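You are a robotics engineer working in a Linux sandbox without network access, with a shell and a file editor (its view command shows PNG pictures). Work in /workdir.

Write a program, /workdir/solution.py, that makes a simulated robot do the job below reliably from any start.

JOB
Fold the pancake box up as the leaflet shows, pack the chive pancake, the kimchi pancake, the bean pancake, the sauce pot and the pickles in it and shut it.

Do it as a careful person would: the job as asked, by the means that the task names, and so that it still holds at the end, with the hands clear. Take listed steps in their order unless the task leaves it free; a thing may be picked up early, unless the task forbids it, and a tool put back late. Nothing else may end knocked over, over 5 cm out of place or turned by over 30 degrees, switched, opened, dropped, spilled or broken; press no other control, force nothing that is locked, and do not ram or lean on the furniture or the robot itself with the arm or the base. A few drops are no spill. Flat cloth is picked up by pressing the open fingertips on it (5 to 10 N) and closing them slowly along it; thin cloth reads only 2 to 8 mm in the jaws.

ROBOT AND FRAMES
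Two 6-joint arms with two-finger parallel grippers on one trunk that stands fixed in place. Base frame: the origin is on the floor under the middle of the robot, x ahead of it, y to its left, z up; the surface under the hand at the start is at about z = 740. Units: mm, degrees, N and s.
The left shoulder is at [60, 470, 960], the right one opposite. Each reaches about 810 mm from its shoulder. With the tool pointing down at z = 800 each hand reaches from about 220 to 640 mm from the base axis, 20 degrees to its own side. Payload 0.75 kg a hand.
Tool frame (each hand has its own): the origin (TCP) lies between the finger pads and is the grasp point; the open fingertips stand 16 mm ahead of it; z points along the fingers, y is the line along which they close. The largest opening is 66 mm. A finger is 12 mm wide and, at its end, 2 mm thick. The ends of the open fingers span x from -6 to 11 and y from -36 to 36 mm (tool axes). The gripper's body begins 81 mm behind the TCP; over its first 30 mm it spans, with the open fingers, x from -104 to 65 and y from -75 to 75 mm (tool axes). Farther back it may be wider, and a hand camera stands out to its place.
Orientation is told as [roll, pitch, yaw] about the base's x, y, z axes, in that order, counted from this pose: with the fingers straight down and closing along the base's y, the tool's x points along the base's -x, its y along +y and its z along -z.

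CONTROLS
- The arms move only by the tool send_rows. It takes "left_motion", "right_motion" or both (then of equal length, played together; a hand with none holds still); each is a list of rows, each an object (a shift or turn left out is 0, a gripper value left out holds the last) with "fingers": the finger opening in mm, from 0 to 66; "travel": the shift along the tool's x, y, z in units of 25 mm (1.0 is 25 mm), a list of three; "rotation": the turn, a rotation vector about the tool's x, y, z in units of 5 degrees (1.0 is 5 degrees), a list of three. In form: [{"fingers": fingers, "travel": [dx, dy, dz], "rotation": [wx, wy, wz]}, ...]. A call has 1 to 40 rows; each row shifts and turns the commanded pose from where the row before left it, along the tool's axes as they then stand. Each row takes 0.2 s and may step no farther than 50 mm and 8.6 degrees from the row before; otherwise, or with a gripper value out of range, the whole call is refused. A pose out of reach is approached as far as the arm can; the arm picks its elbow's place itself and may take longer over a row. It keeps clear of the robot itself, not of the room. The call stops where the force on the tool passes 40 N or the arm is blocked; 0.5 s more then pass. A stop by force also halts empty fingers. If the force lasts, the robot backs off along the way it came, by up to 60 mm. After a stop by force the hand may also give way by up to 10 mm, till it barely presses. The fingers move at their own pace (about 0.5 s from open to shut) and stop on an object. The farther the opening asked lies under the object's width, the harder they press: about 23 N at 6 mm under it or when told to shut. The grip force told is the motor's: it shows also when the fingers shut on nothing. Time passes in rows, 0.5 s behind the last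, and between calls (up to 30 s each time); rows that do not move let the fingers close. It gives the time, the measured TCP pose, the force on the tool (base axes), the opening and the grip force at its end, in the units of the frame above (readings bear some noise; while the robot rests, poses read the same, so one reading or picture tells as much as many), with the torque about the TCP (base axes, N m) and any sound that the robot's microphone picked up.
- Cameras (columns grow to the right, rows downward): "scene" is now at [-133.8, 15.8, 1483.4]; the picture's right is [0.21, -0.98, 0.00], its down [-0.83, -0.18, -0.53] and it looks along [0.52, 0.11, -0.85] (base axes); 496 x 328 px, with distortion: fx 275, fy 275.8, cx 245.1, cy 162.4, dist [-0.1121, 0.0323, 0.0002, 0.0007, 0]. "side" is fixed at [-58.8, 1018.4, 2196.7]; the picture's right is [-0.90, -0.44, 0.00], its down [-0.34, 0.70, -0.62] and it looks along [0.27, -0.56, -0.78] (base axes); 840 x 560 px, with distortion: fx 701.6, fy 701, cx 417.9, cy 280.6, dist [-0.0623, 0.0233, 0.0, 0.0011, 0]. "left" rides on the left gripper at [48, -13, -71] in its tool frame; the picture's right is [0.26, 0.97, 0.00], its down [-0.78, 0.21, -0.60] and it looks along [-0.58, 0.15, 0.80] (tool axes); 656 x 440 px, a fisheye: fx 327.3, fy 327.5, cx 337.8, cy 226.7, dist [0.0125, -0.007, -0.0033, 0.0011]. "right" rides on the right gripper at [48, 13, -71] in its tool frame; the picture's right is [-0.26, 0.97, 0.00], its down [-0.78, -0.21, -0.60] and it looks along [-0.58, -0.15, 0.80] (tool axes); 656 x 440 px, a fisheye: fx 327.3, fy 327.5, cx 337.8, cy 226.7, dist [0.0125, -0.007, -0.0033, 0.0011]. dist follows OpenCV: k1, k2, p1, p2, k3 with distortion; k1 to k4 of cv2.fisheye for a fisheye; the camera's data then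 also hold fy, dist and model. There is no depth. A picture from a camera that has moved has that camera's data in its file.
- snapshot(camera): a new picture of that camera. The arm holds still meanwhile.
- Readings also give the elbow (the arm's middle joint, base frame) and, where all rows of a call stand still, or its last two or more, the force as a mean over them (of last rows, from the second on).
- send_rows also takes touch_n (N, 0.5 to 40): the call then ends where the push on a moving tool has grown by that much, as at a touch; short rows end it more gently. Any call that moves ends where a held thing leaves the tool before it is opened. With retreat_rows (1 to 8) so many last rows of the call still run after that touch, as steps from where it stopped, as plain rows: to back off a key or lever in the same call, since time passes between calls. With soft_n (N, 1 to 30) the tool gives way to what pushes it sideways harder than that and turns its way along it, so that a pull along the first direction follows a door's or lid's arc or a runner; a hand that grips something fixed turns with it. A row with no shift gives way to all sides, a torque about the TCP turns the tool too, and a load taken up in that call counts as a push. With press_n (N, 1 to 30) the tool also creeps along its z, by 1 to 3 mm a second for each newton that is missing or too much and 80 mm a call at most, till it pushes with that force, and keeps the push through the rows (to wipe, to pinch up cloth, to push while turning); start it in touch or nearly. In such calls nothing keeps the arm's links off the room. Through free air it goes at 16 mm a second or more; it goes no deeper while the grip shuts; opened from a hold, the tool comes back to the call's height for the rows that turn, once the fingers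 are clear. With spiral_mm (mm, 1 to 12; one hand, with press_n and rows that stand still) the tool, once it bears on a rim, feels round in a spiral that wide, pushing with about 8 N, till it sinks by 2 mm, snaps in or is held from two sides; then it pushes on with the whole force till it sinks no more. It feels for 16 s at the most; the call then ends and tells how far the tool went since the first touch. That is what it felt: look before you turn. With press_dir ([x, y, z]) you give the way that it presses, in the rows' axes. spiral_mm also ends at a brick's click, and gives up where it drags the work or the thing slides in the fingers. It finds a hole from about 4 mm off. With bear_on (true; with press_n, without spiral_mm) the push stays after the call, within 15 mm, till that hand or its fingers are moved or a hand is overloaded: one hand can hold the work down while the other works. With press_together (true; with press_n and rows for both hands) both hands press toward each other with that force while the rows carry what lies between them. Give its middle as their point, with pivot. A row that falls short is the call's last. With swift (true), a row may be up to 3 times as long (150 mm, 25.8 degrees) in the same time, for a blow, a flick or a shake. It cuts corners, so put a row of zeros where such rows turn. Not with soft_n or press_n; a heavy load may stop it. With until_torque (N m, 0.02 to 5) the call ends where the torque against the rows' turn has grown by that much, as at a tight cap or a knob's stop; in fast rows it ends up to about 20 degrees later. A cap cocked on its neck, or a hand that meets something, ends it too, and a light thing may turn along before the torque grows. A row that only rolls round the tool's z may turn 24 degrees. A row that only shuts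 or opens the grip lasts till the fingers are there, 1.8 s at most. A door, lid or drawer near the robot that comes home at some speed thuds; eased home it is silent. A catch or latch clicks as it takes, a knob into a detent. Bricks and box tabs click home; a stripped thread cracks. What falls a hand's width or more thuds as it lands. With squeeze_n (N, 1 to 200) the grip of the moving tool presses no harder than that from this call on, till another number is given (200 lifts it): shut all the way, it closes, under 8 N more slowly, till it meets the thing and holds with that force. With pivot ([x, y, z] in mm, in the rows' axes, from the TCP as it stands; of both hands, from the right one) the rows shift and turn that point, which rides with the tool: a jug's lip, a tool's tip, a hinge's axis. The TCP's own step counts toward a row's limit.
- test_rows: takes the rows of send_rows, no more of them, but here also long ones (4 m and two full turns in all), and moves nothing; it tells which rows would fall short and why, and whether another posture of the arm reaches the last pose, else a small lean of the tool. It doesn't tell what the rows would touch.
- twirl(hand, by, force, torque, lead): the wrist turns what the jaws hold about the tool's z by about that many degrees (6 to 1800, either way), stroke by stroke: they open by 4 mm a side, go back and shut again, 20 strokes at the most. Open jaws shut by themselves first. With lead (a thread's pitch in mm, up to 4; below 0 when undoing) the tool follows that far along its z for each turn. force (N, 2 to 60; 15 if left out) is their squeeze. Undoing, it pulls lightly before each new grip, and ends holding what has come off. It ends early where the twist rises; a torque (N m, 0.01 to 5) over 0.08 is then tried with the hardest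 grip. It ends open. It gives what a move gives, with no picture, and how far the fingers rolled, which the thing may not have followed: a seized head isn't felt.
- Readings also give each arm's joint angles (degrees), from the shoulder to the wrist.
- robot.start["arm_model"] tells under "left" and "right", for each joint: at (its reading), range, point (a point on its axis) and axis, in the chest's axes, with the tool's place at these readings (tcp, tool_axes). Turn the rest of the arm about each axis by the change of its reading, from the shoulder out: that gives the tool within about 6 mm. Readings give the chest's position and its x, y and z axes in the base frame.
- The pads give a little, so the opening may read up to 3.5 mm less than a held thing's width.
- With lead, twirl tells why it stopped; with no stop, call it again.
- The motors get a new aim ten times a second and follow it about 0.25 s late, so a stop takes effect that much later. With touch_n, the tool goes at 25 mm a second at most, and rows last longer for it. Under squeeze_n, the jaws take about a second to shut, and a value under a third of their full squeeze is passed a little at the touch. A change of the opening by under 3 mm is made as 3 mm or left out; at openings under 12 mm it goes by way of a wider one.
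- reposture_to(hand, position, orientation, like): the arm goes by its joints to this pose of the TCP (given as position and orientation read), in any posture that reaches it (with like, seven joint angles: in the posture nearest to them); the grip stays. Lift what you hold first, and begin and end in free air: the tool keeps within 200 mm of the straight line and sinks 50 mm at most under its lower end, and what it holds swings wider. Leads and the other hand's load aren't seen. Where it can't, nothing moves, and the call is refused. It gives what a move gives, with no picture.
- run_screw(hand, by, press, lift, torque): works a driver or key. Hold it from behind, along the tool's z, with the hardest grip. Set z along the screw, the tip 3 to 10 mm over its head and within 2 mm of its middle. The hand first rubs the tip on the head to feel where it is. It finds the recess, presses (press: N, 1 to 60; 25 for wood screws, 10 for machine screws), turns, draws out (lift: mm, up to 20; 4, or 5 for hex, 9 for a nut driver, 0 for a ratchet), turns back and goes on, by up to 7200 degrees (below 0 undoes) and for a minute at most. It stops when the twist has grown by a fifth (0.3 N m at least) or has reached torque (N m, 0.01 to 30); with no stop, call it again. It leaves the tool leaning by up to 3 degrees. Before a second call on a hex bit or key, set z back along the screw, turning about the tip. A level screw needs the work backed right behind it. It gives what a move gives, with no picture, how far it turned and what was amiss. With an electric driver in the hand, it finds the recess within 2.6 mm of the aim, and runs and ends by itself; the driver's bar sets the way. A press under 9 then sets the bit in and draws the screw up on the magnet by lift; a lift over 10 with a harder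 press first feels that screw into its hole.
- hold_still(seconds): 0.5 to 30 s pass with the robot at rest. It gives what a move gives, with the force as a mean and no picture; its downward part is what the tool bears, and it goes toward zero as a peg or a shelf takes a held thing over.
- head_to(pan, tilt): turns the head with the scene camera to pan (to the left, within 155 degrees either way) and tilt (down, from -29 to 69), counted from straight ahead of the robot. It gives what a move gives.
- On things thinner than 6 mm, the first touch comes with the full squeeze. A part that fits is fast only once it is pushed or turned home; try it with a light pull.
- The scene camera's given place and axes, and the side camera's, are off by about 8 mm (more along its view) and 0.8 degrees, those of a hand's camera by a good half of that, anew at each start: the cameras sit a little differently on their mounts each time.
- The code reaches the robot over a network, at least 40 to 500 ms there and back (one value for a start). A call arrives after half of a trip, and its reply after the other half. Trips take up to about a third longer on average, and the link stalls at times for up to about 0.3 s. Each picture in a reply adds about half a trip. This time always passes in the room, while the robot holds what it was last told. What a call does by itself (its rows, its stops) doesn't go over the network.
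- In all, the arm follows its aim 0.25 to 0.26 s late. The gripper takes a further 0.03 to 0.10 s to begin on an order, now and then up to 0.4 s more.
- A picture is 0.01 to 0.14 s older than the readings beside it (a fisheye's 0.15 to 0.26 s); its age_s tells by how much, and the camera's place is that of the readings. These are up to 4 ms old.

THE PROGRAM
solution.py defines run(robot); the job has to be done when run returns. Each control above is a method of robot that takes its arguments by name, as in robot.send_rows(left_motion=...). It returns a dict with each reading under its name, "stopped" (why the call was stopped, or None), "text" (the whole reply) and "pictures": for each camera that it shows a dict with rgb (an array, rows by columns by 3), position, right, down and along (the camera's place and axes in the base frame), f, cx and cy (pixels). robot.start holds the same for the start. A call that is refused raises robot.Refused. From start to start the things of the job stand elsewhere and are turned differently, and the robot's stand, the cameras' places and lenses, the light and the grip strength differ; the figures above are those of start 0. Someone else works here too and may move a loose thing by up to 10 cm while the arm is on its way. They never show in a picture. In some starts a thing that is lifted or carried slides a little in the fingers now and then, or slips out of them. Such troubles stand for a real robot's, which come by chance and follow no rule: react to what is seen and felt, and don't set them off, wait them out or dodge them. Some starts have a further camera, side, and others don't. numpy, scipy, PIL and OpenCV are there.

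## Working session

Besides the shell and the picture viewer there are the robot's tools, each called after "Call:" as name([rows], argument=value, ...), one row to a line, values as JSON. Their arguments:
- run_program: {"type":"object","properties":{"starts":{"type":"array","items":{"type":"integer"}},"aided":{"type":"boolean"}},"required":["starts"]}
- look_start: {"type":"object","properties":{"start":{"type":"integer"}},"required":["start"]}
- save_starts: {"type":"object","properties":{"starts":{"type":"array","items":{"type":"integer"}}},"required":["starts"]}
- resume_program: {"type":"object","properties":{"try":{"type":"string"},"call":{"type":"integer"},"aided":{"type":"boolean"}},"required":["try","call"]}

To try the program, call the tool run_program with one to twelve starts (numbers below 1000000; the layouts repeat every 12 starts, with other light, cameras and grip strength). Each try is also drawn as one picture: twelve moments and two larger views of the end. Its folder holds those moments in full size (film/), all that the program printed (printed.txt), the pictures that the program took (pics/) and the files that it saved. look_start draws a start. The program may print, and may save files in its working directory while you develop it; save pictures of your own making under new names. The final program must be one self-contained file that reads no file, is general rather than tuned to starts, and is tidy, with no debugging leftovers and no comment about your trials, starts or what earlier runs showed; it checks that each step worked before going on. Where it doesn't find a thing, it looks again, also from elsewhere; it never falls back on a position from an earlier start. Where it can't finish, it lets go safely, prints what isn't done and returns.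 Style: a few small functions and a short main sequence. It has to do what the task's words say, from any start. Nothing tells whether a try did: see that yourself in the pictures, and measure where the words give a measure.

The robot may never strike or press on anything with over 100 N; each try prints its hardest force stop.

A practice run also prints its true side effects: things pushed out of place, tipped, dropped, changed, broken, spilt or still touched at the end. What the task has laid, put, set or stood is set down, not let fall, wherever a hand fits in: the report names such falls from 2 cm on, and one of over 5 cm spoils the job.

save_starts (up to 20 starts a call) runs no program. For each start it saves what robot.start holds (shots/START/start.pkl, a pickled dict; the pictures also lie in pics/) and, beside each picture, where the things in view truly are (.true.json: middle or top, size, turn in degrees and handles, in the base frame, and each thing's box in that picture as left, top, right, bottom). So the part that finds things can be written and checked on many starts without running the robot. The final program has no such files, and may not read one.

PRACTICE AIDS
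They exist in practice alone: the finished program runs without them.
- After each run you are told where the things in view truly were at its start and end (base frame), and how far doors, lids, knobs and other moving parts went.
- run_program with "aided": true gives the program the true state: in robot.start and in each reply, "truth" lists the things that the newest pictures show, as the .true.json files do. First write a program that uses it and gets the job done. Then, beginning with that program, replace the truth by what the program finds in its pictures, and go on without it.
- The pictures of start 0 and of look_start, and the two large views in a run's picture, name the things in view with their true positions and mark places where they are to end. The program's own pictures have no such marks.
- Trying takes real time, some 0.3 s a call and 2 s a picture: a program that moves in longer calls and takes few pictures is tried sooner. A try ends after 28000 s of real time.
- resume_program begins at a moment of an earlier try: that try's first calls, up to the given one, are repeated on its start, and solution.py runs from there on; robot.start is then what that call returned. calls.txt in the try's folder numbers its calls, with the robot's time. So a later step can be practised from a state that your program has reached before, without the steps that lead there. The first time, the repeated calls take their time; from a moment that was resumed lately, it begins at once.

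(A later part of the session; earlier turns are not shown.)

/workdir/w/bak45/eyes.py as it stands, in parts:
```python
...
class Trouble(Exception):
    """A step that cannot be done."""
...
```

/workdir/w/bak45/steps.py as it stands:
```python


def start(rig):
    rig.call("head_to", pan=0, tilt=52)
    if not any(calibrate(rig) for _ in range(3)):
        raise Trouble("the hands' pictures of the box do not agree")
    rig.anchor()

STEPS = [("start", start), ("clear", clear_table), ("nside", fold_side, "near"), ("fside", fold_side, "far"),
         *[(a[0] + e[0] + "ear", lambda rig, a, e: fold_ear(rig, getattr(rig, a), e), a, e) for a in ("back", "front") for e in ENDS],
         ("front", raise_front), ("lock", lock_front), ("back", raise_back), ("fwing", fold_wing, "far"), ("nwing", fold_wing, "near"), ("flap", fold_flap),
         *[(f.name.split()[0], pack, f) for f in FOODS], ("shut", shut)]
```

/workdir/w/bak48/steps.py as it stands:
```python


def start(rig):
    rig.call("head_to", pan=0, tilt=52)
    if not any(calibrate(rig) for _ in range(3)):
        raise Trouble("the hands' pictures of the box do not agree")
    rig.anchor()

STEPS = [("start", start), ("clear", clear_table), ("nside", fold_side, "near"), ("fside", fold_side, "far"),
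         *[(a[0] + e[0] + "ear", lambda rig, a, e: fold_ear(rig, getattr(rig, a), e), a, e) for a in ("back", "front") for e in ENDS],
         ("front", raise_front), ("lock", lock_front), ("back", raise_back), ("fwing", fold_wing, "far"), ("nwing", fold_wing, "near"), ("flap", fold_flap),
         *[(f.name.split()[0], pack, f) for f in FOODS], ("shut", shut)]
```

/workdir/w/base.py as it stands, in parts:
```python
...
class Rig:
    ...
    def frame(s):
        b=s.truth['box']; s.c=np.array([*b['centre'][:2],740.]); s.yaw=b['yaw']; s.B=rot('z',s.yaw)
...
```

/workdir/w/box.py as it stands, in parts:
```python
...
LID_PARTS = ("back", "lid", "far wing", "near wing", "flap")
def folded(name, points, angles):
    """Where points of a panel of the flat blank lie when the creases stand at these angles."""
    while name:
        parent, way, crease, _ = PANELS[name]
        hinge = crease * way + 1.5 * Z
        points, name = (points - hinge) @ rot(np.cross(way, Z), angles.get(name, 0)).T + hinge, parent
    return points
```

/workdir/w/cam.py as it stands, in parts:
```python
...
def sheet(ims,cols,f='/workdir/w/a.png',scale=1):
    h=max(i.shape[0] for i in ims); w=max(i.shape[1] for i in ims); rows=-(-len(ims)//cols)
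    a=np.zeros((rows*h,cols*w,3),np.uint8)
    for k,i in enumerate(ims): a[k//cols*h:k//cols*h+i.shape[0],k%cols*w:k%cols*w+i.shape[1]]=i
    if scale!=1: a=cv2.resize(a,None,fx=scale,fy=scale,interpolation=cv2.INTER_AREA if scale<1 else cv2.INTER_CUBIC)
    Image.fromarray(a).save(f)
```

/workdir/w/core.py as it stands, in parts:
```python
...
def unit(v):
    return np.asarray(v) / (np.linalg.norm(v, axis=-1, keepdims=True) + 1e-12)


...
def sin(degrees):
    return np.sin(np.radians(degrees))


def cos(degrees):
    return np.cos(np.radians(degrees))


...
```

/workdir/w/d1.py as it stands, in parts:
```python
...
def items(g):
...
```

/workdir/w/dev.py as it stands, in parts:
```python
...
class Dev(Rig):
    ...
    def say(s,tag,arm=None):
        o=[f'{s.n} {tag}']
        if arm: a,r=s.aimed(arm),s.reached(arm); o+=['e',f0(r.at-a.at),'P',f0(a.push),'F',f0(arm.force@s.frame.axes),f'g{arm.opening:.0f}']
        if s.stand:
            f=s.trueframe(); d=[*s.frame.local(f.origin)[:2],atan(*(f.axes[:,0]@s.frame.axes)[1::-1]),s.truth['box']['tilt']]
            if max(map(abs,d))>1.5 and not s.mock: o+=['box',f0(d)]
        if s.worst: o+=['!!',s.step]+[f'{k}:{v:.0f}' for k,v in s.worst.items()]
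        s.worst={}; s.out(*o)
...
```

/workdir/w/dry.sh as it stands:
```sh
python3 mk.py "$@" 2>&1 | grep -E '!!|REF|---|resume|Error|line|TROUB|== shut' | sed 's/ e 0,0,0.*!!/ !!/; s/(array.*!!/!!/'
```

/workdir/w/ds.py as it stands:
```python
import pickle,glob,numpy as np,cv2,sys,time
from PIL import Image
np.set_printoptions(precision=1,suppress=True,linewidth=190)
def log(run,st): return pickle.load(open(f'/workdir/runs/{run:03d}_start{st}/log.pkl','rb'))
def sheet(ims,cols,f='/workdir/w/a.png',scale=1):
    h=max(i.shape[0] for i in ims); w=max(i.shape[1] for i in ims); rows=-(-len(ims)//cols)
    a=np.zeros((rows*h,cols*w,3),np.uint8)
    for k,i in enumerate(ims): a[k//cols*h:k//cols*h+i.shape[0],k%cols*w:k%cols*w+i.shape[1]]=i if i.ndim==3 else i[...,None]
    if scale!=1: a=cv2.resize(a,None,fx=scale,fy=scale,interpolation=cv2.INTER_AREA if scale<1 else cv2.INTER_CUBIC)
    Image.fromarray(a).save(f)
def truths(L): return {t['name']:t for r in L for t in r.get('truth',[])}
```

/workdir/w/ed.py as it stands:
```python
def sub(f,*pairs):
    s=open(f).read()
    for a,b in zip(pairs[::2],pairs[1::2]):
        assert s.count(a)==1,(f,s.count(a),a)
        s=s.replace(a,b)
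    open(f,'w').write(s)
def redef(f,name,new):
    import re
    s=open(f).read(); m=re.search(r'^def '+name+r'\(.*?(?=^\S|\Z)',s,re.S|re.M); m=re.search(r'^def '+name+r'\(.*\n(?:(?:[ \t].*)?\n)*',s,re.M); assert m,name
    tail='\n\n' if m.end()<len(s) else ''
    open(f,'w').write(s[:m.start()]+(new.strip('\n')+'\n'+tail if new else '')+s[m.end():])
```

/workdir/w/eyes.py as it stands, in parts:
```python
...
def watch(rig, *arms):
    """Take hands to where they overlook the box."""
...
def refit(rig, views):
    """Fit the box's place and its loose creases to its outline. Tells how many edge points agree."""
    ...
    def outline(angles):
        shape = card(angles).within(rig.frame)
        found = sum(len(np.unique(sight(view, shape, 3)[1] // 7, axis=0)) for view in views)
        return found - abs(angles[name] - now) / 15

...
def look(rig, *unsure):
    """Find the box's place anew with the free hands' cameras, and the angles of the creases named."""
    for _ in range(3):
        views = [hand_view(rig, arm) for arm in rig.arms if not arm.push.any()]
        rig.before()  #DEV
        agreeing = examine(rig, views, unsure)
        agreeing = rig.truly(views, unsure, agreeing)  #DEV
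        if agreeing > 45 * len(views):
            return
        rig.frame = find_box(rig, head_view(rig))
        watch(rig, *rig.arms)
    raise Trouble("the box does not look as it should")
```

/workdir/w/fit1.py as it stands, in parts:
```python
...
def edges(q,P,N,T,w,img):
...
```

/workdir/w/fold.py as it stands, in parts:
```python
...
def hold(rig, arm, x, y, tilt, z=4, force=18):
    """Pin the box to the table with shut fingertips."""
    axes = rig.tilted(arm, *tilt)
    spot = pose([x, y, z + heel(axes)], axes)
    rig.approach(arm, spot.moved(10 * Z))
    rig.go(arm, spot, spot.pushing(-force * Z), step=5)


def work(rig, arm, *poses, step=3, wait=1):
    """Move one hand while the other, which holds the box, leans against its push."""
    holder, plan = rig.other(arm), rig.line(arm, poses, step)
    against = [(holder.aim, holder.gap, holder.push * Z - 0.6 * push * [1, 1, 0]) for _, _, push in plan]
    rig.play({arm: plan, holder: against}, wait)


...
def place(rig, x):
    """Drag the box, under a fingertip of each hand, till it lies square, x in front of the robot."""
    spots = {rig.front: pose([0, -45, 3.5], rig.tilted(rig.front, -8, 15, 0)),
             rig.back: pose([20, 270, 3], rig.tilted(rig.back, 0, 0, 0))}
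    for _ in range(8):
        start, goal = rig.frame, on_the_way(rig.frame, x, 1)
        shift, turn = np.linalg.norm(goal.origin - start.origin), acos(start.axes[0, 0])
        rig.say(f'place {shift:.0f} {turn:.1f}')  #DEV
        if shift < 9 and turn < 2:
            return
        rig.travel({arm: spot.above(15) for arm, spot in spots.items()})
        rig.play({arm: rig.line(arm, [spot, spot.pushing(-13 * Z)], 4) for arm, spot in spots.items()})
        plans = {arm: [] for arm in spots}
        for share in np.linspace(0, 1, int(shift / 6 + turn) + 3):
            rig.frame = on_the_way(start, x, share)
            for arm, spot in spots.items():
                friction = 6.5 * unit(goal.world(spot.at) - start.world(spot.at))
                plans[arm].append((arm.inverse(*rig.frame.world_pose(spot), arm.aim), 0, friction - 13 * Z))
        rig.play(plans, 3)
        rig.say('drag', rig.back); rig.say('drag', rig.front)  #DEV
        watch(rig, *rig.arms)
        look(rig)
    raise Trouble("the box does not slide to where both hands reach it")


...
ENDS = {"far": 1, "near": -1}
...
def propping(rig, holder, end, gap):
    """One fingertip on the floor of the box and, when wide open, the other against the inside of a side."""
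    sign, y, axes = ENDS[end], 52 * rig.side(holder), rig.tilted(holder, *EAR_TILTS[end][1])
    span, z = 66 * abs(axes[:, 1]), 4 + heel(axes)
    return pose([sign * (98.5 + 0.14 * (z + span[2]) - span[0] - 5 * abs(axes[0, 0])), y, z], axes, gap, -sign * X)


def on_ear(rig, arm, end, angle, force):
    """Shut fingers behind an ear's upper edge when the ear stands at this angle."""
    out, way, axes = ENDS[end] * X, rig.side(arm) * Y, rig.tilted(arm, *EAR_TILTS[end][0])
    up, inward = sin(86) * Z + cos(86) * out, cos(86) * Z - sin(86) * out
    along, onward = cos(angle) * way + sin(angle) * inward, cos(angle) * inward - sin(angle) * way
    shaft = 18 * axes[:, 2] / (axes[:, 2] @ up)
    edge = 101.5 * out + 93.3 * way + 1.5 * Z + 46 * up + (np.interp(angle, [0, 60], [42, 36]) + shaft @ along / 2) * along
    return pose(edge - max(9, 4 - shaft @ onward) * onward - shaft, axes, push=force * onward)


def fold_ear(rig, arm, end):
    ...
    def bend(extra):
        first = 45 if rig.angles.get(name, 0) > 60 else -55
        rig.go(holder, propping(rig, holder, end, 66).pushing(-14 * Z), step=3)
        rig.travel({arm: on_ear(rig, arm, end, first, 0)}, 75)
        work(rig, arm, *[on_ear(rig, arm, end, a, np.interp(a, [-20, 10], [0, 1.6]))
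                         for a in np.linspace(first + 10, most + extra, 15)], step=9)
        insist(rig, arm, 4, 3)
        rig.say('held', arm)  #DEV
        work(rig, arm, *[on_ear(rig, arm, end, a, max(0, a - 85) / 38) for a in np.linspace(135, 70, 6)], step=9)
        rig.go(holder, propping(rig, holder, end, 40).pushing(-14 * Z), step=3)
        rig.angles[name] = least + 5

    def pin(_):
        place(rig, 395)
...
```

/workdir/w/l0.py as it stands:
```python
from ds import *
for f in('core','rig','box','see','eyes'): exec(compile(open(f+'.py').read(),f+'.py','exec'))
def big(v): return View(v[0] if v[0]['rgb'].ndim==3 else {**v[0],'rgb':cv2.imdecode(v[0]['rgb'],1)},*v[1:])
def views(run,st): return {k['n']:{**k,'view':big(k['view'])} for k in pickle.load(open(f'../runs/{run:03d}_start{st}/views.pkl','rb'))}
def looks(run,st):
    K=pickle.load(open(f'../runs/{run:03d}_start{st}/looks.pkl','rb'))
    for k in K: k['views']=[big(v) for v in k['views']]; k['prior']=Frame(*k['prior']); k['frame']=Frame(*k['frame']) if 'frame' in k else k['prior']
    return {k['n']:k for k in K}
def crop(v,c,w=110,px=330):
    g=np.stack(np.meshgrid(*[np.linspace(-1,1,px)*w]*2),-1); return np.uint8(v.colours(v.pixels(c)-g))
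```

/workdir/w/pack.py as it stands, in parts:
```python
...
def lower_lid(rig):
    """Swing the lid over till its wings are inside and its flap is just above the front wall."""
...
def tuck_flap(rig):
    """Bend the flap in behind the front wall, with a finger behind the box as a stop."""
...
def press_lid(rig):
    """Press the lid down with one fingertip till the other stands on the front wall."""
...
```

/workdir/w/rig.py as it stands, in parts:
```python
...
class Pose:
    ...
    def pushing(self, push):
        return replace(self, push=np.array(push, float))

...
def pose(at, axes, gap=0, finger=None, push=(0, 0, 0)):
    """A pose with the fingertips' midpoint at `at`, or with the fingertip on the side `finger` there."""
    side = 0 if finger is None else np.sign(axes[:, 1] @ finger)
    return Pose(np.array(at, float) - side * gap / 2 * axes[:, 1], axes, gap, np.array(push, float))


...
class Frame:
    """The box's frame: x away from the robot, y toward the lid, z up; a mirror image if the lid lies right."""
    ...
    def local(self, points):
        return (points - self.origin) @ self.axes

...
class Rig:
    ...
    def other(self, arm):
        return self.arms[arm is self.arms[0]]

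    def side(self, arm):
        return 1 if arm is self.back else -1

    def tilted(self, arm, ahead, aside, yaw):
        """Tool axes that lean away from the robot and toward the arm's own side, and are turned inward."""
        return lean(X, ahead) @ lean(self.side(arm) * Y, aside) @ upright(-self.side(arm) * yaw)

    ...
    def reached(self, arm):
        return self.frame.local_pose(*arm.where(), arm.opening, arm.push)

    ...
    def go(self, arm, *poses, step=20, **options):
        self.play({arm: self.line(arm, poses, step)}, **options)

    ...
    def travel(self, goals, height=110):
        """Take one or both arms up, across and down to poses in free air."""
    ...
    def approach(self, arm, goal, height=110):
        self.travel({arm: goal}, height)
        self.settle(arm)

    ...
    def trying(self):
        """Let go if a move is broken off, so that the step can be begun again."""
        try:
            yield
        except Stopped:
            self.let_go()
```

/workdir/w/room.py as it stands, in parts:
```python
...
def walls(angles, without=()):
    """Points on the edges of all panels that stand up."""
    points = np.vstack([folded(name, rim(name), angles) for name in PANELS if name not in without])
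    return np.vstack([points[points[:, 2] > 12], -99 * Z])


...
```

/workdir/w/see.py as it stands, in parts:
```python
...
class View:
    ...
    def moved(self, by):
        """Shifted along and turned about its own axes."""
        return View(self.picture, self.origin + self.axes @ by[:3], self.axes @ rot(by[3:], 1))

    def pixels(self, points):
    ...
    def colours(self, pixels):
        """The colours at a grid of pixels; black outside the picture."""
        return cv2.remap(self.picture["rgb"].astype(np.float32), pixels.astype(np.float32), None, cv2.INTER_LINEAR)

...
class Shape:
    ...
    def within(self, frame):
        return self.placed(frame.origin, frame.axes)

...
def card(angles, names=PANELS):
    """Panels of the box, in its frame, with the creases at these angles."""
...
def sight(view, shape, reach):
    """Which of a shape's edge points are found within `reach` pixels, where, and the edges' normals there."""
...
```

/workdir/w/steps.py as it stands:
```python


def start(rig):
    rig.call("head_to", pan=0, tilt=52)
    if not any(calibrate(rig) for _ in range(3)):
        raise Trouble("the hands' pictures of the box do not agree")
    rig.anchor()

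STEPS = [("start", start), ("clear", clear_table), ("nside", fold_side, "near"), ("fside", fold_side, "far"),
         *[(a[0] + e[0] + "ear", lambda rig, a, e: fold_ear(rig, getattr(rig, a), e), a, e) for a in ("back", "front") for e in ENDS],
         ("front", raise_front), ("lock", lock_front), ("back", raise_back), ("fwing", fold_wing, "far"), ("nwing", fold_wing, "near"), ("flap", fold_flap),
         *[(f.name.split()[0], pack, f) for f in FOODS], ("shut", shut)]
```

```bash
cd /workdir/w && export OMP_NUM_THREADS=1 && cat > t24.py <<'E'
from l0 import *
for run,st in [(53,136),(53,139),(53,143),(51,128),(52,124),(49,123),(49,129),(48,120),(48,121),(47,110)]:
    try: K=looks(run,st)
    except Exception as e: continue
    for n,k in K.items():
        if k['step']=='shut' and 'lid' in k['unsure']:
            a=k['got'][1]; t={**a,**k['true']}
            print(st,n,k['agree'],f"{a['back']:.1f} {a['lid']:.1f} true {t['back']:.1f} {t['lid']:.1f}",folded('lid',np.array([0,328,0]),a),folded('lid',np.array([0,328,0]),t))
E
python3 t24.py
```

```text
136 599 210 19.9 13.1 true 21.0 12.2 [  0.  296.4 116.5] [  0.  295.7 117.9]
136 625 102 86.4 89.2 true 87.4 93.5 [  0.  -83.1  65.3] [  0.  -84.6  48.3]
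136 638 103 86.5 88.3 true 87.4 93.5 [  0.  -83.   67.6] [  0.  -84.6  48.3]
136 651 94 86.2 89.7 true 87.4 93.5 [  0.  -83.1  64.1] [  0.  -84.6  48.3]
139 632 212 21.8 12.4 true 23.3 11.8 [  0.  293.5 121.4] [  0.  291.6 124.7]
139 662 166 88.0 89.9 true 87.4 92.7 [  0.  -85.   57.7] [  0.  -84.6  50.8]
139 674 172 88.3 90.0 true 87.4 92.7 [  0.  -85.2  56.6] [  0.  -84.6  50.8]
143 643 213 20.8 18.1 true 20.7 18.1 [  0.  285.3 132.4] [  0.  285.4 132.2]
143 673 140 88.0 93.8 true 87.4 92.8 [  0.  -85.1  45.2] [  0.  -84.6  50.5]
110 635 216 13.5 20.8 true 16.4 17.4 [  0.  295.7 114.7] [  0.  295.9 115.8]
110 705 134 88.2 94.0 true 87.9 94.1 [  0.  -85.2  44. ] [  0.  -85.   44.8]
```

```bash
cd /workdir/w && export OMP_NUM_THREADS=1 && cat > t25.py <<'E'
from l0 import *
ims=[]
for st,n in [(136,625),(139,662)]:
    k=looks(53,st)[n]; f=Frame(*k['got'][0]); a=k['got'][1]; print({x:round(y) for x,y in a.items() if x in LID_PARTS},f.local(k['frame'].origin))
    for view in k['views']:
        shape=card(a).within(f); im=view.picture['rgb'].copy()
        for p in view.pixels(shape.edges[shape.outline(view),0]): cv2.circle(im,tuple(np.int32(p)),1,(0,0,255),-1)
        for p in sight(view,shape,4)[1]: cv2.circle(im,tuple(np.int32(p)),1,(0,255,0),-1)
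        ims.append(im)
sheet(ims,2)
E
python3 t25.py
```

```text
{'back': 86, 'lid': 89, 'far wing': 96, 'near wing': 95, 'flap': 90} [0.2 0.  0. ]
{'back': 88, 'lid': 90, 'far wing': 102, 'near wing': 95, 'flap': 90} [-0.  -0.6  0. ]
```

View /workdir/w/a.png

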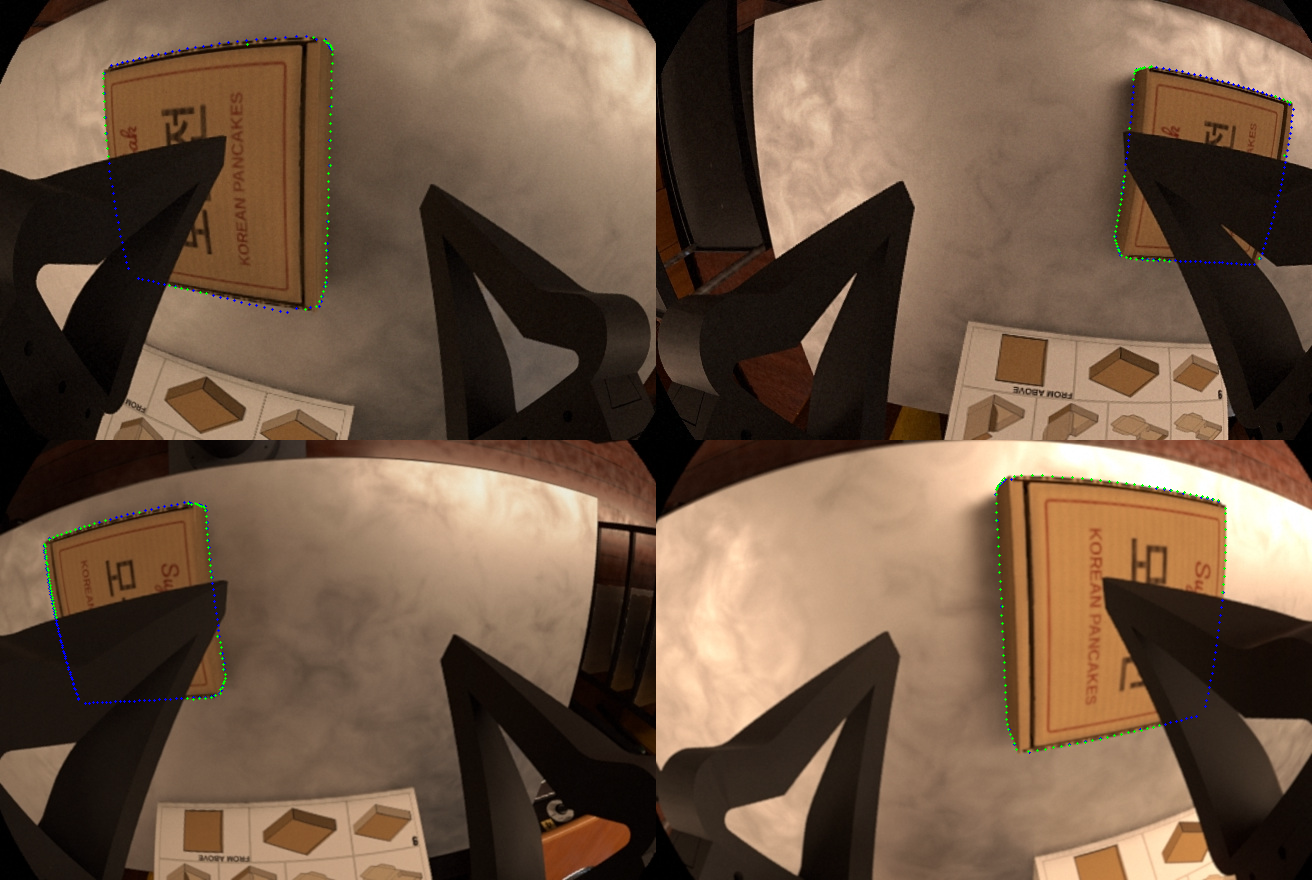

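```bash
cd /workdir/w && export OMP_NUM_THREADS=1 && cat > t26.py <<'E'
from l0 import *
class G: pass
from multiprocessing import Pool
def one(st):
  out=[]; rs=np.random.RandomState(st)
  for n,k in list(looks(53,st).items()):
    if k.get('agree') is None: continue
    V=k['views']; out.append((st,n,k['step'],len(V),k['agree']/len(V),0))
    if rs.rand()<.3 or k['step']=='shut':
        g=G(); a=rs.rand()*360; g.frame,g.angles=k['prior'].moved(np.r_[rs.uniform(50,100)*np.array([cos(a),sin(a)]),rs.uniform(-20,20)]),dict(k['got'][1])
        c=refit(g,V); e=np.linalg.norm(k['frame'].local(g.frame.origin)[:2]); out.append((st,n,k['step'],len(V),c/len(V),1+(e>5)))
  return out
R=sum(Pool(2).map(one,[133,134,136,139,141,143]),[])
for nv in(1,2):
  print(nv,'right',sorted((round(r[4]),r[2]) for r in R if r[5]==0 and r[3]==nv)[:10])
  print(nv,'recovered',sum(r[5]==1 and r[3]==nv for r in R),'wrong',sorted((round(r[4]),r[2]) for r in R if r[5]==2 and r[3]==nv)[::-1][:14])
E
time python3 t26.py
```

```text
1 right [(72, 'shut'), (75, 'lock'), (82, 'shut'), (85, 'fside'), (90, 'shut'), (91, 'lock'), (93, 'lock'), (95, 'flap'), (100, 'nwing'), (101, 'back')]
1 recovered 0 wrong [(38, 'fnear'), (19, 'fside'), (16, 'shut'), (16, 'lock'), (15, 'flap'), (14, 'lock'), (13, 'fside'), (12, 'nside'), (12, 'nside'), (12, 'fside'), (11, 'fnear'), (10, 'fnear'), (9, 'fwing'), (9, 'fside')]
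2 right [(47, 'shut'), (51, 'shut'), (52, 'shut'), (70, 'shut'), (83, 'shut'), (86, 'bean'), (86, 'shut'), (88, 'bean'), (89, 'sauce'), (90, 'chive')]
2 recovered 3 wrong [(58, 'nside'), (50, 'nside'), (25, 'shut'), (20, 'shut'), (16, 'fside'), (10, 'bfear'), (10, 'bean'), (9, 'chive'), (8, 'shut'), (8, 'kimchi'), (7, 'bfear'), (7, 'bean'), (4, 'shut'), (4, 'sauce')]
real	0m14.870s
user	0m24.032s
sys	0m0.218s
```

```bash
cd /workdir/w && export OMP_NUM_THREADS=1 && cat > t26.py <<'E'
from l0 import *
class G: pass
from multiprocessing import Pool
def vis(V,f,a):
    s=card(a).within(f); return 1+sum((v.colours(v.pixels(s.edges[s.outline(v),0])[None])[...,0]>60).sum() for v in V)
def one(st):
  out=[]; rs=np.random.RandomState(st)
  for n,k in list(looks(53,st).items()):
    if k.get('agree') is None: continue
    V=k['views']; out.append((st,n,k['step'],len(V),100*k['agree']/vis(V,Frame(*k['got'][0]),k['got'][1]),0,k['agree']//len(V),0))
    for _ in range(1+2*(k['step'] in('nside','shut'))):
        g=G(); a=rs.rand()*360; g.frame,g.angles=k['prior'].moved(np.r_[rs.uniform(25,100)*np.array([cos(a),sin(a)]),rs.uniform(-8,8)]),dict(k['got'][1])
        c=refit(g,V); e=np.linalg.norm(k['frame'].local(g.frame.origin)[:2]); out.append((st,n,k['step'],len(V),100*c/vis(V,g.frame,g.angles),1+(e>5),c//len(V),int(e)))
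  return out
R=sum(Pool(2).map(one,[133,134,135,136,137,138,139,140,141,143]),[])
for nv in(1,2):
  print(nv,'right',sorted((round(r[4]),r[2]) for r in R if r[5]==0 and r[3]==nv)[:12])
  print(nv,'recovered',sum(r[5]==1 and r[3]==nv for r in R),sum(r[5]==2 and r[3]==nv for r in R),'wrong',sorted((round(r[4]),r[2],r[6],r[7]) for r in R if r[5]==2 and r[3]==nv)[::-1][:10])
E
time python3 t26.py
```

```text
1 right [(45, 'fside'), (48, 'lock'), (51, 'fside'), (53, 'fside'), (54, 'lock'), (55, 'fside'), (56, 'back'), (57, 'fside'), (57, 'fside'), (59, 'bfear'), (59, 'fside'), (61, 'bfear')]
1 recovered 58 267 wrong [(48, 'flap', 68, 12), (44, 'shut', 27, 88), (43, 'nside', 71, 31), (39, 'nside', 64, 33), (36, 'nside', 57, 32), (35, 'nside', 62, 37), (35, 'nside', 59, 41), (35, 'lock', 33, 75), (35, 'ffear', 56, 26), (34, 'nside', 57, 49)]
2 right [(54, 'shut'), (55, 'shut'), (56, 'bfear'), (56, 'shut'), (61, 'bfear'), (62, 'bean'), (62, 'fside'), (62, 'fside'), (63, 'bfear'), (63, 'fside'), (63, 'fside'), (64, 'bean')]
2 recovered 50 136 wrong [(58, 'shut', 38, 55), (58, 'shut', 36, 65), (39, 'shut', 45, 25), (39, 'kimchi', 29, 69), (38, 'shut', 38, 47), (37, 'nside', 55, 47), (34, 'nside', 58, 43), (33, 'shut', 25, 62), (32, 'kimchi', 30, 51), (32, 'bean', 39, 36)]
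real	1m32.004s
user	2m35.362s
sys	0m0.271s
```

```bash
cd /workdir/w && export OMP_NUM_THREADS=1 && python3 - <<'E'
from ed import *
sub('eyes.py','agreeing > 45 * len(views)','agreeing > 40 * len(views)')
redef('pack.py','shut','''def lid_turn(rig):
    """How far back wall and lid have turned together. A lid that seems to be down is looked at from low behind."""
    watch(rig, *rig.arms)
    look(rig, "lid")
    if rig.angles["back"] + rig.angles["lid"] > 160:
        rig.travel({rig.back: pose([0, 165, 70], rig.tilted(rig.back, 0, 30, 75), 66)})
        look(rig, "lid")
    return rig.angles["back"] + rig.angles["lid"]


def shut(rig):
    """Close the lid, and see that it stays level with the walls."""
    tries = 0
    while (turned := lid_turn(rig)) < 176:
        if (tries := tries + 1) > 3:
            raise Trouble("the lid does not stay down")
        with rig.trying():
            if turned < 167:
                lower_lid(rig)
                watch(rig, rig.front)
                look(rig, "flap")
                tuck_flap(rig)
            press_lid(rig)
''')
sub('fold.py','''        rig.go(holder, propping(rig, holder, end, 40).pushing(-14 * Z), step=3)
        rig.angles[name] = least + 5
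''','''        rig.angles[name] = least + 5
        unprop(rig, holder, end)
''','''def on_ear(rig''','''def unprop(rig, holder, end):
    """Draw the propping finger in. If it has caught in the side, pull it free while the other hand pins the box."""
    arm, loose, out = rig.other(holder), propping(rig, holder, end, 40), ENDS[end] * X
    rig.go(holder, loose.pushing(-14 * Z), step=3)
    rig.say('unprop', holder)  #DEV
    if (rig.reached(holder).at - loose.at) @ unit(out + Z) > 10:
        hold(rig, arm, 0, 40 * rig.side(arm), (0, 30, 90))
        work(rig, holder, loose.pushing(-15 * out), loose.pushing(-14 * Z))
        rig.say('freed', holder)  #DEV


def on_ear(rig''','''        if shift < 9 and turn < 2:
            return
''','''        if shift < 9 and turn < 2:
            return
        if turn > 45:
            break
''')
E
cat > x4.py <<'E'

STEPS.insert([s[0] for s in STEPS].index('bnear'),('unstick',lambda rig:(unprop(rig,rig.front,'far'),watch(rig,*rig.arms),look(rig,'far side'))))
E
sh dry.sh steps.py dry=0 | tail -30; python3 mk.py steps.py+x4.py resume=053_start142:bfear until=bnear; grep -h "place" ../runs/053_start1*/notes.txt | awk '{print $4}' | sort -n | tail -20 | tr '\n' ' '
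```

```text
--- start 0
37 holding 1.00 46.0 3.0 !! clear Bleaf:-8
57 in !! nside hands:24
64 arc !! nside Bplat:43 hands:25
82 in !! fside hands:22
86 look !! fside hands:23
176 tap !! lock Fcard:7
198 press !! lock hands:23
205 look !! back hands:17
221 grip !! fwing Breach:5 Bleaf:7
222 twist !! fwing Bleaf:7 Bcard:5
227 look !! fwing Bcard:5
233 squeeze !! fwing Bcard:2
237 look !! fwing Bcard:2
242 twist !! nwing Bcard:5
247 look !! nwing Bcard:5
253 squeeze !! nwing Bcard:8
257 look !! nwing Bcard:9
262 twist !! flap Bcard:2
267 look !! flap Bcard:2
290 look !! kimchi Freach:7
339 holding 1.00 46.0 3.0 !! sauce Breach:-1
359 holding 1.00 46.0 3.0 !! pickles Breach:12
375 at140 !! shut Bcard:1
382 fork !! shut hands:20
384 push !! shut hands:24
391 look !! shut Freach:3
393 == shut t=1758
resume 053_start142 call 254
2.1 2.2 2.7 3.4 3.8 4.8 5.1 5.6 8.1 8.7 10.4 15.4 17.1 20.4 22.2 23.0 29.7 63.2 63.3 78.8 
```

Call:
resume_program(try="053_start142", call=254, aided=true)

```text
start 142: the program ran to its end; ended at 553 s after 11 calls; force stops 2, the hardest at 40 N; side effects: jeon box right side is still touched; picture: runs/055_start142/film.png
truly, at the start (base frame, mm): pancake box middle [453.0, -8.0, 741.0], turned 16.0 degrees; chive pancake middle [312.0, 405.0, 748.0], turned -102.0 degrees; pancake box inside top [452.0, -6.0, 743.0], turned 16.0 degrees; kimchi pancake middle [444.0, 514.0, 748.0], turned 45.0 degrees; bean pancake middle [661.0, 292.0, 748.0], turned -160.0 degrees; sauce pot middle [323.0, -331.0, 752.0], turned 71.0 degrees; pickles middle [537.0, -418.0, 752.0], turned 75.0 degrees; pancake box left front ear middle [365.0, -160.0, 741.0], turned to -0.0 degrees (shut 90.0, open 0.0); pancake box left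 lid wing middle [276.0, 191.0, 741.0], turned to 0.0 degrees (shut 90.0, open 0.0); pancake box left back ear middle [299.0, 74.0, 741.0], turned to 0.0 degrees (shut 90.0, open 0.0); pancake box left side middle [332.0, -42.0, 741.0], turned to 0.0 degrees (shut 90.0, open 0.0); pancake box lid middle [389.0, 220.0, 741.0], turned to 0.0 degrees (shut 90.0, open 0.0); pancake box back wall middle [420.0, 108.0, 741.0], turned to -0.0 degrees (shut 90.0, open 0.0); pancake box front wall middle [485.0, -124.0, 741.0], turned to -0.0 degrees (shut 90.0, open 0.0); pancake box wall top middle [493.0, -150.0, 741.0], turned to -0.0 degrees (shut 90.0, open 0.0); pancake box inner wall middle [500.0, -176.0, 741.0], turned to 0.0 degrees (shut 90.0, open 0.0)
truly, at the end (base frame, mm): pancake box middle [371.0, -8.0, 773.0], turned -8.0 degrees; chive pancake middle [330.0, 582.0, 748.0], turned 21.0 degrees; pancake box inside top [371.0, -7.0, 775.0], turned -8.0 degrees; kimchi pancake middle [459.0, 534.0, 748.0], turned 10.0 degrees; bean pancake middle [661.0, 292.0, 748.0], turned -160.0 degrees; sauce pot middle [323.0, -331.0, 752.0], turned 71.0 degrees; pickles middle [537.0, -418.0, 752.0], turned 75.0 degrees; pancake box right side middle [473.0, -22.0, 820.0], turned to 68.6 degrees (shut 90.0, open 0.0); pancake box right back ear middle [459.0, 70.0, 823.0], turned to 98.4 degrees (shut 90.0, open 0.0); pancake box right front ear middle [475.0, -140.0, 817.0], turned to -37.1 degrees (shut 90.0, open 0.0); pancake box back wall middle [387.0, 111.0, 773.0], turned to -0.2 degrees (shut 90.0, open 0.0); pancake box front wall middle [355.0, -128.0, 774.0], turned to 0.1 degrees (shut 90.0, open 0.0); pancake box wall top middle [352.0, -155.0, 774.0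], turned to -0.0 degrees (shut 90.0, open 0.0); pancake box inner wall middle [348.0, -182.0, 774.0], turned to -0.0 degrees (shut 90.0, open 0.0); pancake box left side middle [268.0, 5.0, 774.0], turned to 90.6 degrees (shut 90.0, open 0.0); pancake box left back ear middle [269.0, 122.0, 771.0], turned to -33.0 degrees (shut 90.0, open 0.0)
truly, parts that move: pancake box left front ear turns from 90 (shut) to 0 (open) degrees: -0 at the start, -63 to -0 on the way, -33 at the end; pancake box left lid wing turns from 90 (shut) to 0 (open) degrees: 0 at the start, 0 to 0.1 on the way, 0.1 at the end; pancake box left back ear turns from 90 (shut) to 0 (open) degrees: 0 at the start, -62.9 to 0 on the way, -33 at the end; pancake box left side turns from 90 (shut) to 0 (open) degrees: 0 at the start, 0 to 156 on the way, 90.6 at the end; pancake box lid turns from 90 (shut) to 0 (open) degrees: 0 at the start, 0 to 0 on the way, -0 at the end; pancake box back wall turns from 90 (shut) to 0 (open) degrees: -0 at the start, -0.2 to 0.1 on the way, -0.2 at the end; pancake box front wall turns from 90 (shut) to 0 (open) degrees: -0 at the start, -0 to 0.1 on the way, 0.1 at the end; pancake box wall top turns from 90 (shut) to 0 (open) degrees: -0 at the start, -0 to -0 on the way, -0 at the end
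unstick TROUBLE stopped in row 3 (left hand): the force on the tool passed its limit at 40 N (the readings are from after the stop) (hand on the other arm); the commanded pose is now the measured one
```

```bash
cd /workdir/w && export OMP_NUM_THREADS=1 && cat ../runs/055_start142/notes.txt | cut -c1-150; cat > x5.py <<'E'

def probe(rig):
    place(rig,395); rig.angles.update({'far side':90,'near side':90})
    for y,tilt in ((60,(0,40,70)),(70,(0,38,60)),(80,(0,35,60)),(80,(10,35,70))):
      for a in ('back','front'):
        for end in ENDS:
            arm=getattr(rig,a); holder=rig.other(arm); watch(rig,*rig.arms); rig.approach(holder,propping(rig,holder,end,40)); rig.angles[f'{end} {a} ear']=95; rig.worst={}
            hold(rig,arm,0,y*rig.side(arm),tilt); rig.say(f'{y} {tilt} {a} {end}')
STEPS=[STEPS[0],('probe',probe)]
E
sh dry.sh steps.py+x5.py dry=0 | tail -30
```

```text
255 unprop e 8,-3,10 P 0,0,-14 F 7,7,10 g41 box -12,-6,2,0
  STOP 261 stopped in row 3 (left hand): the force on the tool passed its limit at 40 N (the readings
261 TROUBLE stopped in row 3 (left hand): the force on the tool passed its limit at 40 N (the readings are from after the stop) (hand on the other arm
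--- start 0
```

```bash
cd /workdir/w && export OMP_NUM_THREADS=1 && cat dry.sh; python3 mk.py steps.py+x5.py dry=0 | tail -30
```

```text
python3 mk.py "$@" 2>&1 | grep -E '!!|REF|---|resume|Error|line|TROUB|== shut' | sed 's/ e 0,0,0.*!!/ !!/; s/(array.*!!/!!/'
--- start 0
5 == start t=13
5 place 90 14.0
9 drag e 0,0,0 P 4,5,-13 F 1,0,-1 g2
9 drag e 0,0,0 P -1,6,-13 F -2,0,0 g2
11 place 0 0.0
17 60 (0, 40, 70) back far
24 60 (0, 40, 70) back near
31 60 (0, 40, 70) front far
38 60 (0, 40, 70) front near
45 70 (0, 38, 60) back far
52 70 (0, 38, 60) back near
59 70 (0, 38, 60) front far
66 70 (0, 38, 60) front near
73 80 (0, 35, 60) back far
80 80 (0, 35, 60) back near
87 80 (0, 35, 60) front far
94 80 (0, 35, 60) front near
101 80 (10, 35, 70) back far
108 80 (10, 35, 70) back near
115 80 (10, 35, 70) front far
122 80 (10, 35, 70) front near
122 == probe t=646
```

```bash
cd /workdir/w && python3 - <<'E'
from ed import *
sub('fold.py','hold(rig, arm, 0, 40 * rig.side(arm), (0, 30, 90))','hold(rig, arm, 0, 60 * rig.side(arm), (0, 40, 70))')
E
python3 mk.py steps.py+x4.py resume=053_start142:bfear until=bnear
```

```text
resume 053_start142 call 254
```

Call:
resume_program(try="053_start142", call=254, aided=true)

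```text
start 142: the program ran to its end; ended at 578 s after 19 calls; force stops 0; side effects: jeon box right side is still touched; picture: runs/056_start142/film.png
truly, at the start (base frame, mm): pancake box middle [453.0, -8.0, 741.0], turned 16.0 degrees; chive pancake middle [312.0, 405.0, 748.0], turned -102.0 degrees; pancake box inside top [452.0, -6.0, 743.0], turned 16.0 degrees; kimchi pancake middle [444.0, 514.0, 748.0], turned 45.0 degrees; bean pancake middle [661.0, 292.0, 748.0], turned -160.0 degrees; sauce pot middle [323.0, -331.0, 752.0], turned 71.0 degrees; pickles middle [537.0, -418.0, 752.0], turned 75.0 degrees; pancake box left front ear middle [365.0, -160.0, 741.0], turned to -0.0 degrees (shut 90.0, open 0.0); pancake box left lid wing middle [276.0, 191.0, 741.0], turned to 0.0 degrees (shut 90.0, open 0.0); pancake box left back ear middle [299.0, 74.0, 741.0], turned to 0.0 degrees (shut 90.0, open 0.0); pancake box left side middle [332.0, -42.0, 741.0], turned to 0.0 degrees (shut 90.0, open 0.0); pancake box lid middle [389.0, 220.0, 741.0], turned to 0.0 degrees (shut 90.0, open 0.0); pancake box back wall middle [420.0, 108.0, 741.0], turned to -0.0 degrees (shut 90.0, open 0.0); pancake box front wall middle [485.0, -124.0, 741.0], turned to -0.0 degrees (shut 90.0, open 0.0); pancake box wall top middle [493.0, -150.0, 741.0], turned to -0.0 degrees (shut 90.0, open 0.0); pancake box inner wall middle [500.0, -176.0, 741.0], turned to 0.0 degrees (shut 90.0, open 0.0)
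truly, at the end (base frame, mm): pancake box middle [306.0, -436.0, 1018.0], turned -72.0 degrees; chive pancake middle [330.0, 582.0, 748.0], turned 21.0 degrees; pancake box inside top [308.0, -435.0, 1018.0], turned -72.0 degrees; kimchi pancake middle [459.0, 534.0, 748.0], turned 10.0 degrees; bean pancake middle [661.0, 292.0, 748.0], turned -160.0 degrees; sauce pot middle [323.0, -331.0, 752.0], turned 71.0 degrees; pickles middle [537.0, -418.0, 752.0], turned 75.0 degrees; pancake box right side middle [348.0, -539.0, 1057.0], turned to 49.7 degrees (shut 90.0, open 0.0); pancake box right front ear middle [245.0, -578.0, 1100.0], turned to -37.1 degrees (shut 90.0, open 0.0); pancake box front wall middle [200.0, -459.0, 1070.0], turned to 0.0 degrees (shut 90.0, open 0.0); pancake box right back ear middle [427.0, -498.0, 1030.0], turned to 97.8 degrees (shut 90.0, open 0.0); pancake box wall top middle [175.0, -464.0, 1082.0], turned to -0.0 degrees (shut 90.0, open 0.0); pancake box inner wall middle [152.0, -469.0, 1093.0], turned to -0.0 degrees (shut 90.0, open 0.0); pancake box back wall middle [412.0, -413.0, 965.0], turned to -1.5 degrees (shut 90.0, open 0.0); pancake box left side middle [285.0, -334.0, 1019.0], turned to 90.7 degrees (shut 90.0, open 0.0); pancake box left front ear middle [176.0, -342.0, 1066.0], turned to -33.0 degrees (shut 90.0, open 0.0)
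truly, parts that move: pancake box left front ear turns from 90 (shut) to 0 (open) degrees: -0 at the start, -33 to -0 on the way, -33 at the end; pancake box left lid wing turns from 90 (shut) to 0 (open) degrees: 0 at the start, 0 to 1.4 on the way, 1.4 at the end; pancake box left back ear turns from 90 (shut) to 0 (open) degrees: 0 at the start, -33.4 to 0 on the way, -33.2 at the end; pancake box left side turns from 90 (shut) to 0 (open) degrees: 0 at the start, 0 to 90.8 on the way, 90.7 at the end; pancake box lid turns from 90 (shut) to 0 (open) degrees: 0 at the start, 0 to 0 on the way, 0 at the end; pancake box back wall turns from 90 (shut) to 0 (open) degrees: -0 at the start, -1.5 to 2.9 on the way, -1.5 at the end; pancake box front wall turns from 90 (shut) to 0 (open) degrees: -0 at the start, -0 to -0 on the way, 0 at the end; pancake box wall top turns from 90 (shut) to 0 (open) degrees: -0 at the start, -0 to -0 on the way, -0 at the end
unstick TROUBLE the box is not to be seen
```

```bash
cd /workdir/w && cat ../runs/056_start142/notes.txt | cut -c1-150
```

```text
255 unprop e 8,-3,10 P 0,0,-14 F 7,7,10 g41 box -11,-5,1,0
262 freed e 8,-5,9 P 0,0,-14 F 2,0,9 g42 box -11,-6,1,0
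266 look[4] far side=85/51 far front ear=-22/-37 box -77,-40,-60,34
  WRONG frame
  WRONG far side
269 TROUBLE the box is not to be seen box -104,-429,-75,28
```

```bash
cd /workdir/w && ls ../runs/056_start142/pics ../runs/056_start142/film | head -40; python3 - <<'E'
from ds import *
fs=sorted(glob.glob('../runs/056_start142/pics/*.png'))
ims=[cv2.imread(f)[...,::-1] for f in fs if 'left' in f or 'right' in f]
sheet(ims[:4],2)
E
cat lr.py
```

```text
../runs/056_start142/film:
00_533s.png
01_533s.png
02_565s.png
03_565s.png
04_565s.png
05_565s.png
06_571s.png
07_571s.png
08_571s.png
09_571s.png
10_578s.png
11_578s.png

../runs/056_start142/pics:
298_left.json
298_left.png
309_left.json
309_left.png
310_right.json
310_right.png
314_scene.json
314_scene.png
# lr.py run start ck from to hinge : per-call finger position (box frame), force, hinge angle
import sys; sys.path.insert(0,'/workdir/w')
from ds import *
import importlib.util
run,st,ck,a,b,hinge=sys.argv[1:7]; d=f'/workdir/runs/{int(run):03d}_start{st}'
sp=importlib.util.spec_from_file_location('S',d+'/solution.py'); S=importlib.util.module_from_spec(sp); sys.modules['S']=S; sp.loader.exec_module(S)
L=log(int(run),int(st)); C=pickle.load(open(f'{d}/ck_{ck}.pkl','rb'))[1]
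F=S.Frame([400,0],S.Y); F.__dict__.update(C['frame'])
which=sys.argv[7] if len(sys.argv)>7 else 'back'
i=int(F.sense<0) if which=='back' else int(F.sense>0)
arm=S.Arm(('left','right')[i],L[0]); arm.offsets=C['arms'][i]['offsets']
stand=C['stand']
for r in L:
    if int(a)<=r['n']<=int(b) and 'left_position' in r:
        arm.read(r); tip,ax=arm.where(); t=[x for x in r['truth'] if x['name']=='pancake box']
        TF=S.Frame(stand[0]+S.rot(S.Z,stand[2])@(np.array(t[0]['centre'])-stand[1])*[1,1,0],S.rot(S.Z,t[0]['yaw']+stand[2])@S.Y) if t else F
        tips=[TF.local(tip+s*arm.opening/2*ax[:,1]) for s in(1,-1)]; low=min(tips,key=lambda p:-abs(p[:2]).max())
        at,aa=arm.forward(r['aim'][i]); e=(tip-at)@F.axes
        print(r['n'],'tip',low,'e',e,'F',arm.force@F.axes,*[f"{x['name'][12:]}={x['now']:.1f}" for x in r['truth'] if x['name'][12:] in hinge.split(',')], f"tilt {t[0]['tilt']:.1f}" if t else '')
```

View /workdir/w/a.png

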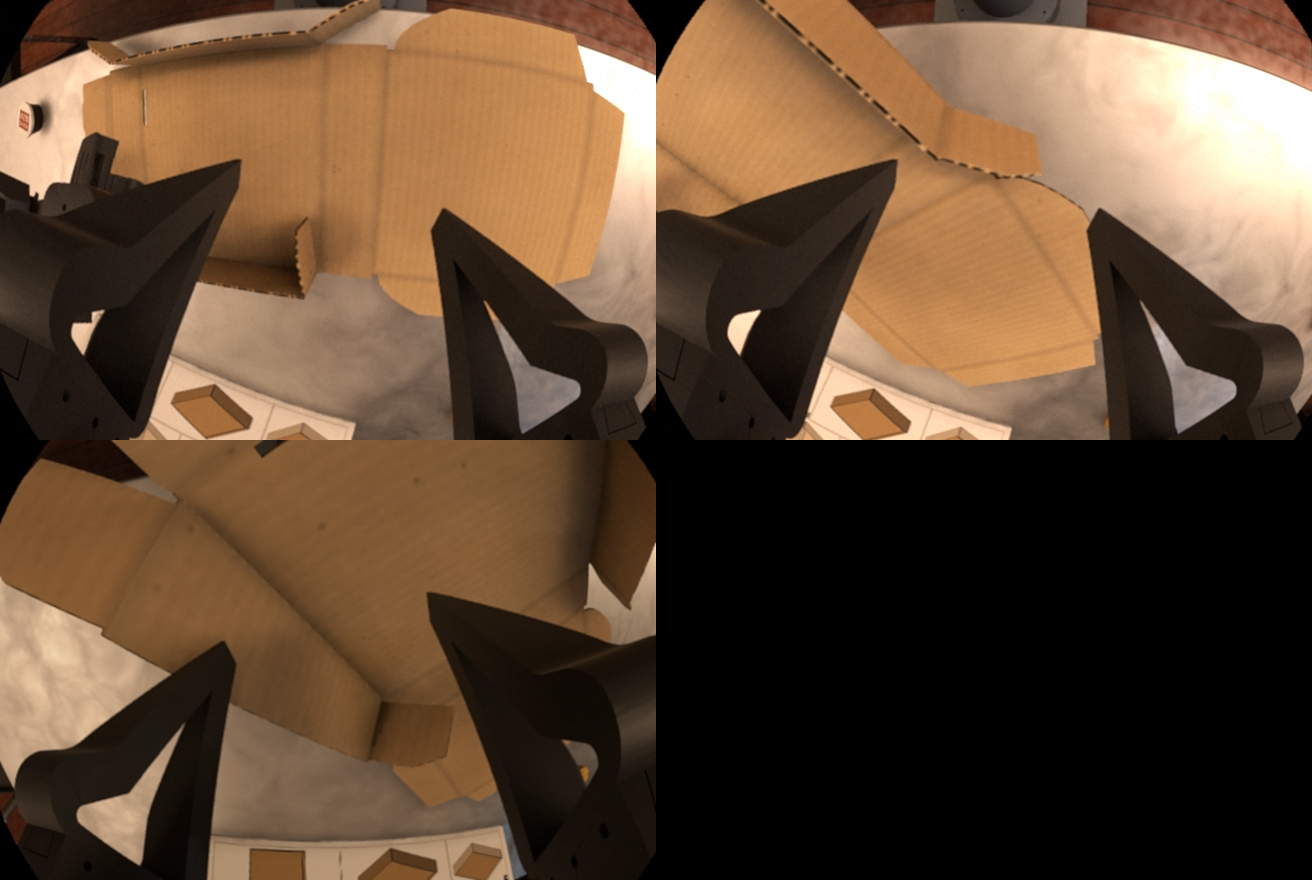

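```bash
cd /workdir/w && cat > x4.py <<'E'

def unstick(rig):
    holder,arm=rig.front,rig.back; loose=propping(rig,holder,'far',40); out=X
    rig.go(holder, loose.pushing(-14 * Z), step=3)
    hold(rig, arm, 40, 50 * rig.side(arm), (0, 40, 70))
    def t(tag,*p):
        work(rig,holder,*p,wait=3); rig.say(f"{tag} {rig.recent.get('far side')}",holder)
    t('z0',loose)
    for k in (10,20,30,40,50,60): t(f'up{k}',loose.moved(k*Z-k*.2*out))
STEPS.insert([s[0] for s in STEPS].index('bnear'),('unstick',unstick))
E
python3 mk.py steps.py+x4.py resume=053_start142:bfear until=unstick; python3 lr.py 53 142 bfear 240 254 "right side,right back ear" front
```

```text
resume 053_start142 call 254
240 tip [ 77.5 -51.8  31.8] e [-2.2  1.2 -1.8] F [ 0.8  0.5 -1.9] right side=93.5 right back ear=-37.1 tilt 0.0
241 tip [ 80.5 -53.   33.1] e [ 0.9  0.1 -0.6] F [ 1.6  1.2 -3.4] right side=93.5 right back ear=-37.1 tilt 0.0
242 tip [ 81.2 -52.3  35.4] e [1.6 0.7 1.7] F [-0.2 -1.4 -4.1] right side=93.5 right back ear=-37.1 tilt 0.0
243 tip [ 81.2 -50.8  23.2] e [ 1.9  1.4 -0.3] F [ 2.6  3.9 12.2] right side=93.5 right back ear=-37.1 tilt 0.0
245 tip [102.5 -51.4  33.5] e [-1.7  0.2 -1.1] F [-5.4 -5.6 17.1] right side=82.3 right back ear=-37.1 tilt 0.0
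246 tip [102.7 -51.3  33.6] e [-1.6  0.3 -1.1] F [-6.1 -4.4 16.8] right side=82.3 right back ear=-37.1 tilt 0.0
247 tip [102.7 -51.3  33.6] e [-1.6  0.3 -1.1] F [-4.7 -4.8 16.9] right back ear=-37.1 right side=82.3 tilt 0.0
248 tip [102.5 -52.1  33.7] e [-0.9  0.5 -1.2] F [-0.4  0.5 19.1] right back ear=172.0 right side=83.2 tilt 0.0
249 tip [102.6 -52.2  33.6] e [-0.9  0.4 -1.2] F [-1.9 -2.4 18.8] right back ear=170.2 right side=82.9 tilt 0.0
250 tip [102.9 -52.2  33.6] e [-0.7  0.4 -1.1] F [-1.7 -0.3 16.5] right back ear=98.5 right side=82.5 tilt 0.0
251 tip [ 98.9 -51.5  33.9] e [ 9.2 -2.9  9.5] F [8.2 6.6 9.9] right back ear=98.4 right side=90.8 tilt 0.0
252 tip [ 98.8 -51.6  33.9] e [ 9.1 -3.   9.5] F [7.  6.5 9.7] right side=90.8 right back ear=98.4 tilt 0.0
253 tip [ 98.7 -51.6  33.9] e [ 9.  -3.   9.5] F [8.1 6.  9.9] right side=90.8 right back ear=98.4 tilt 0.0
```

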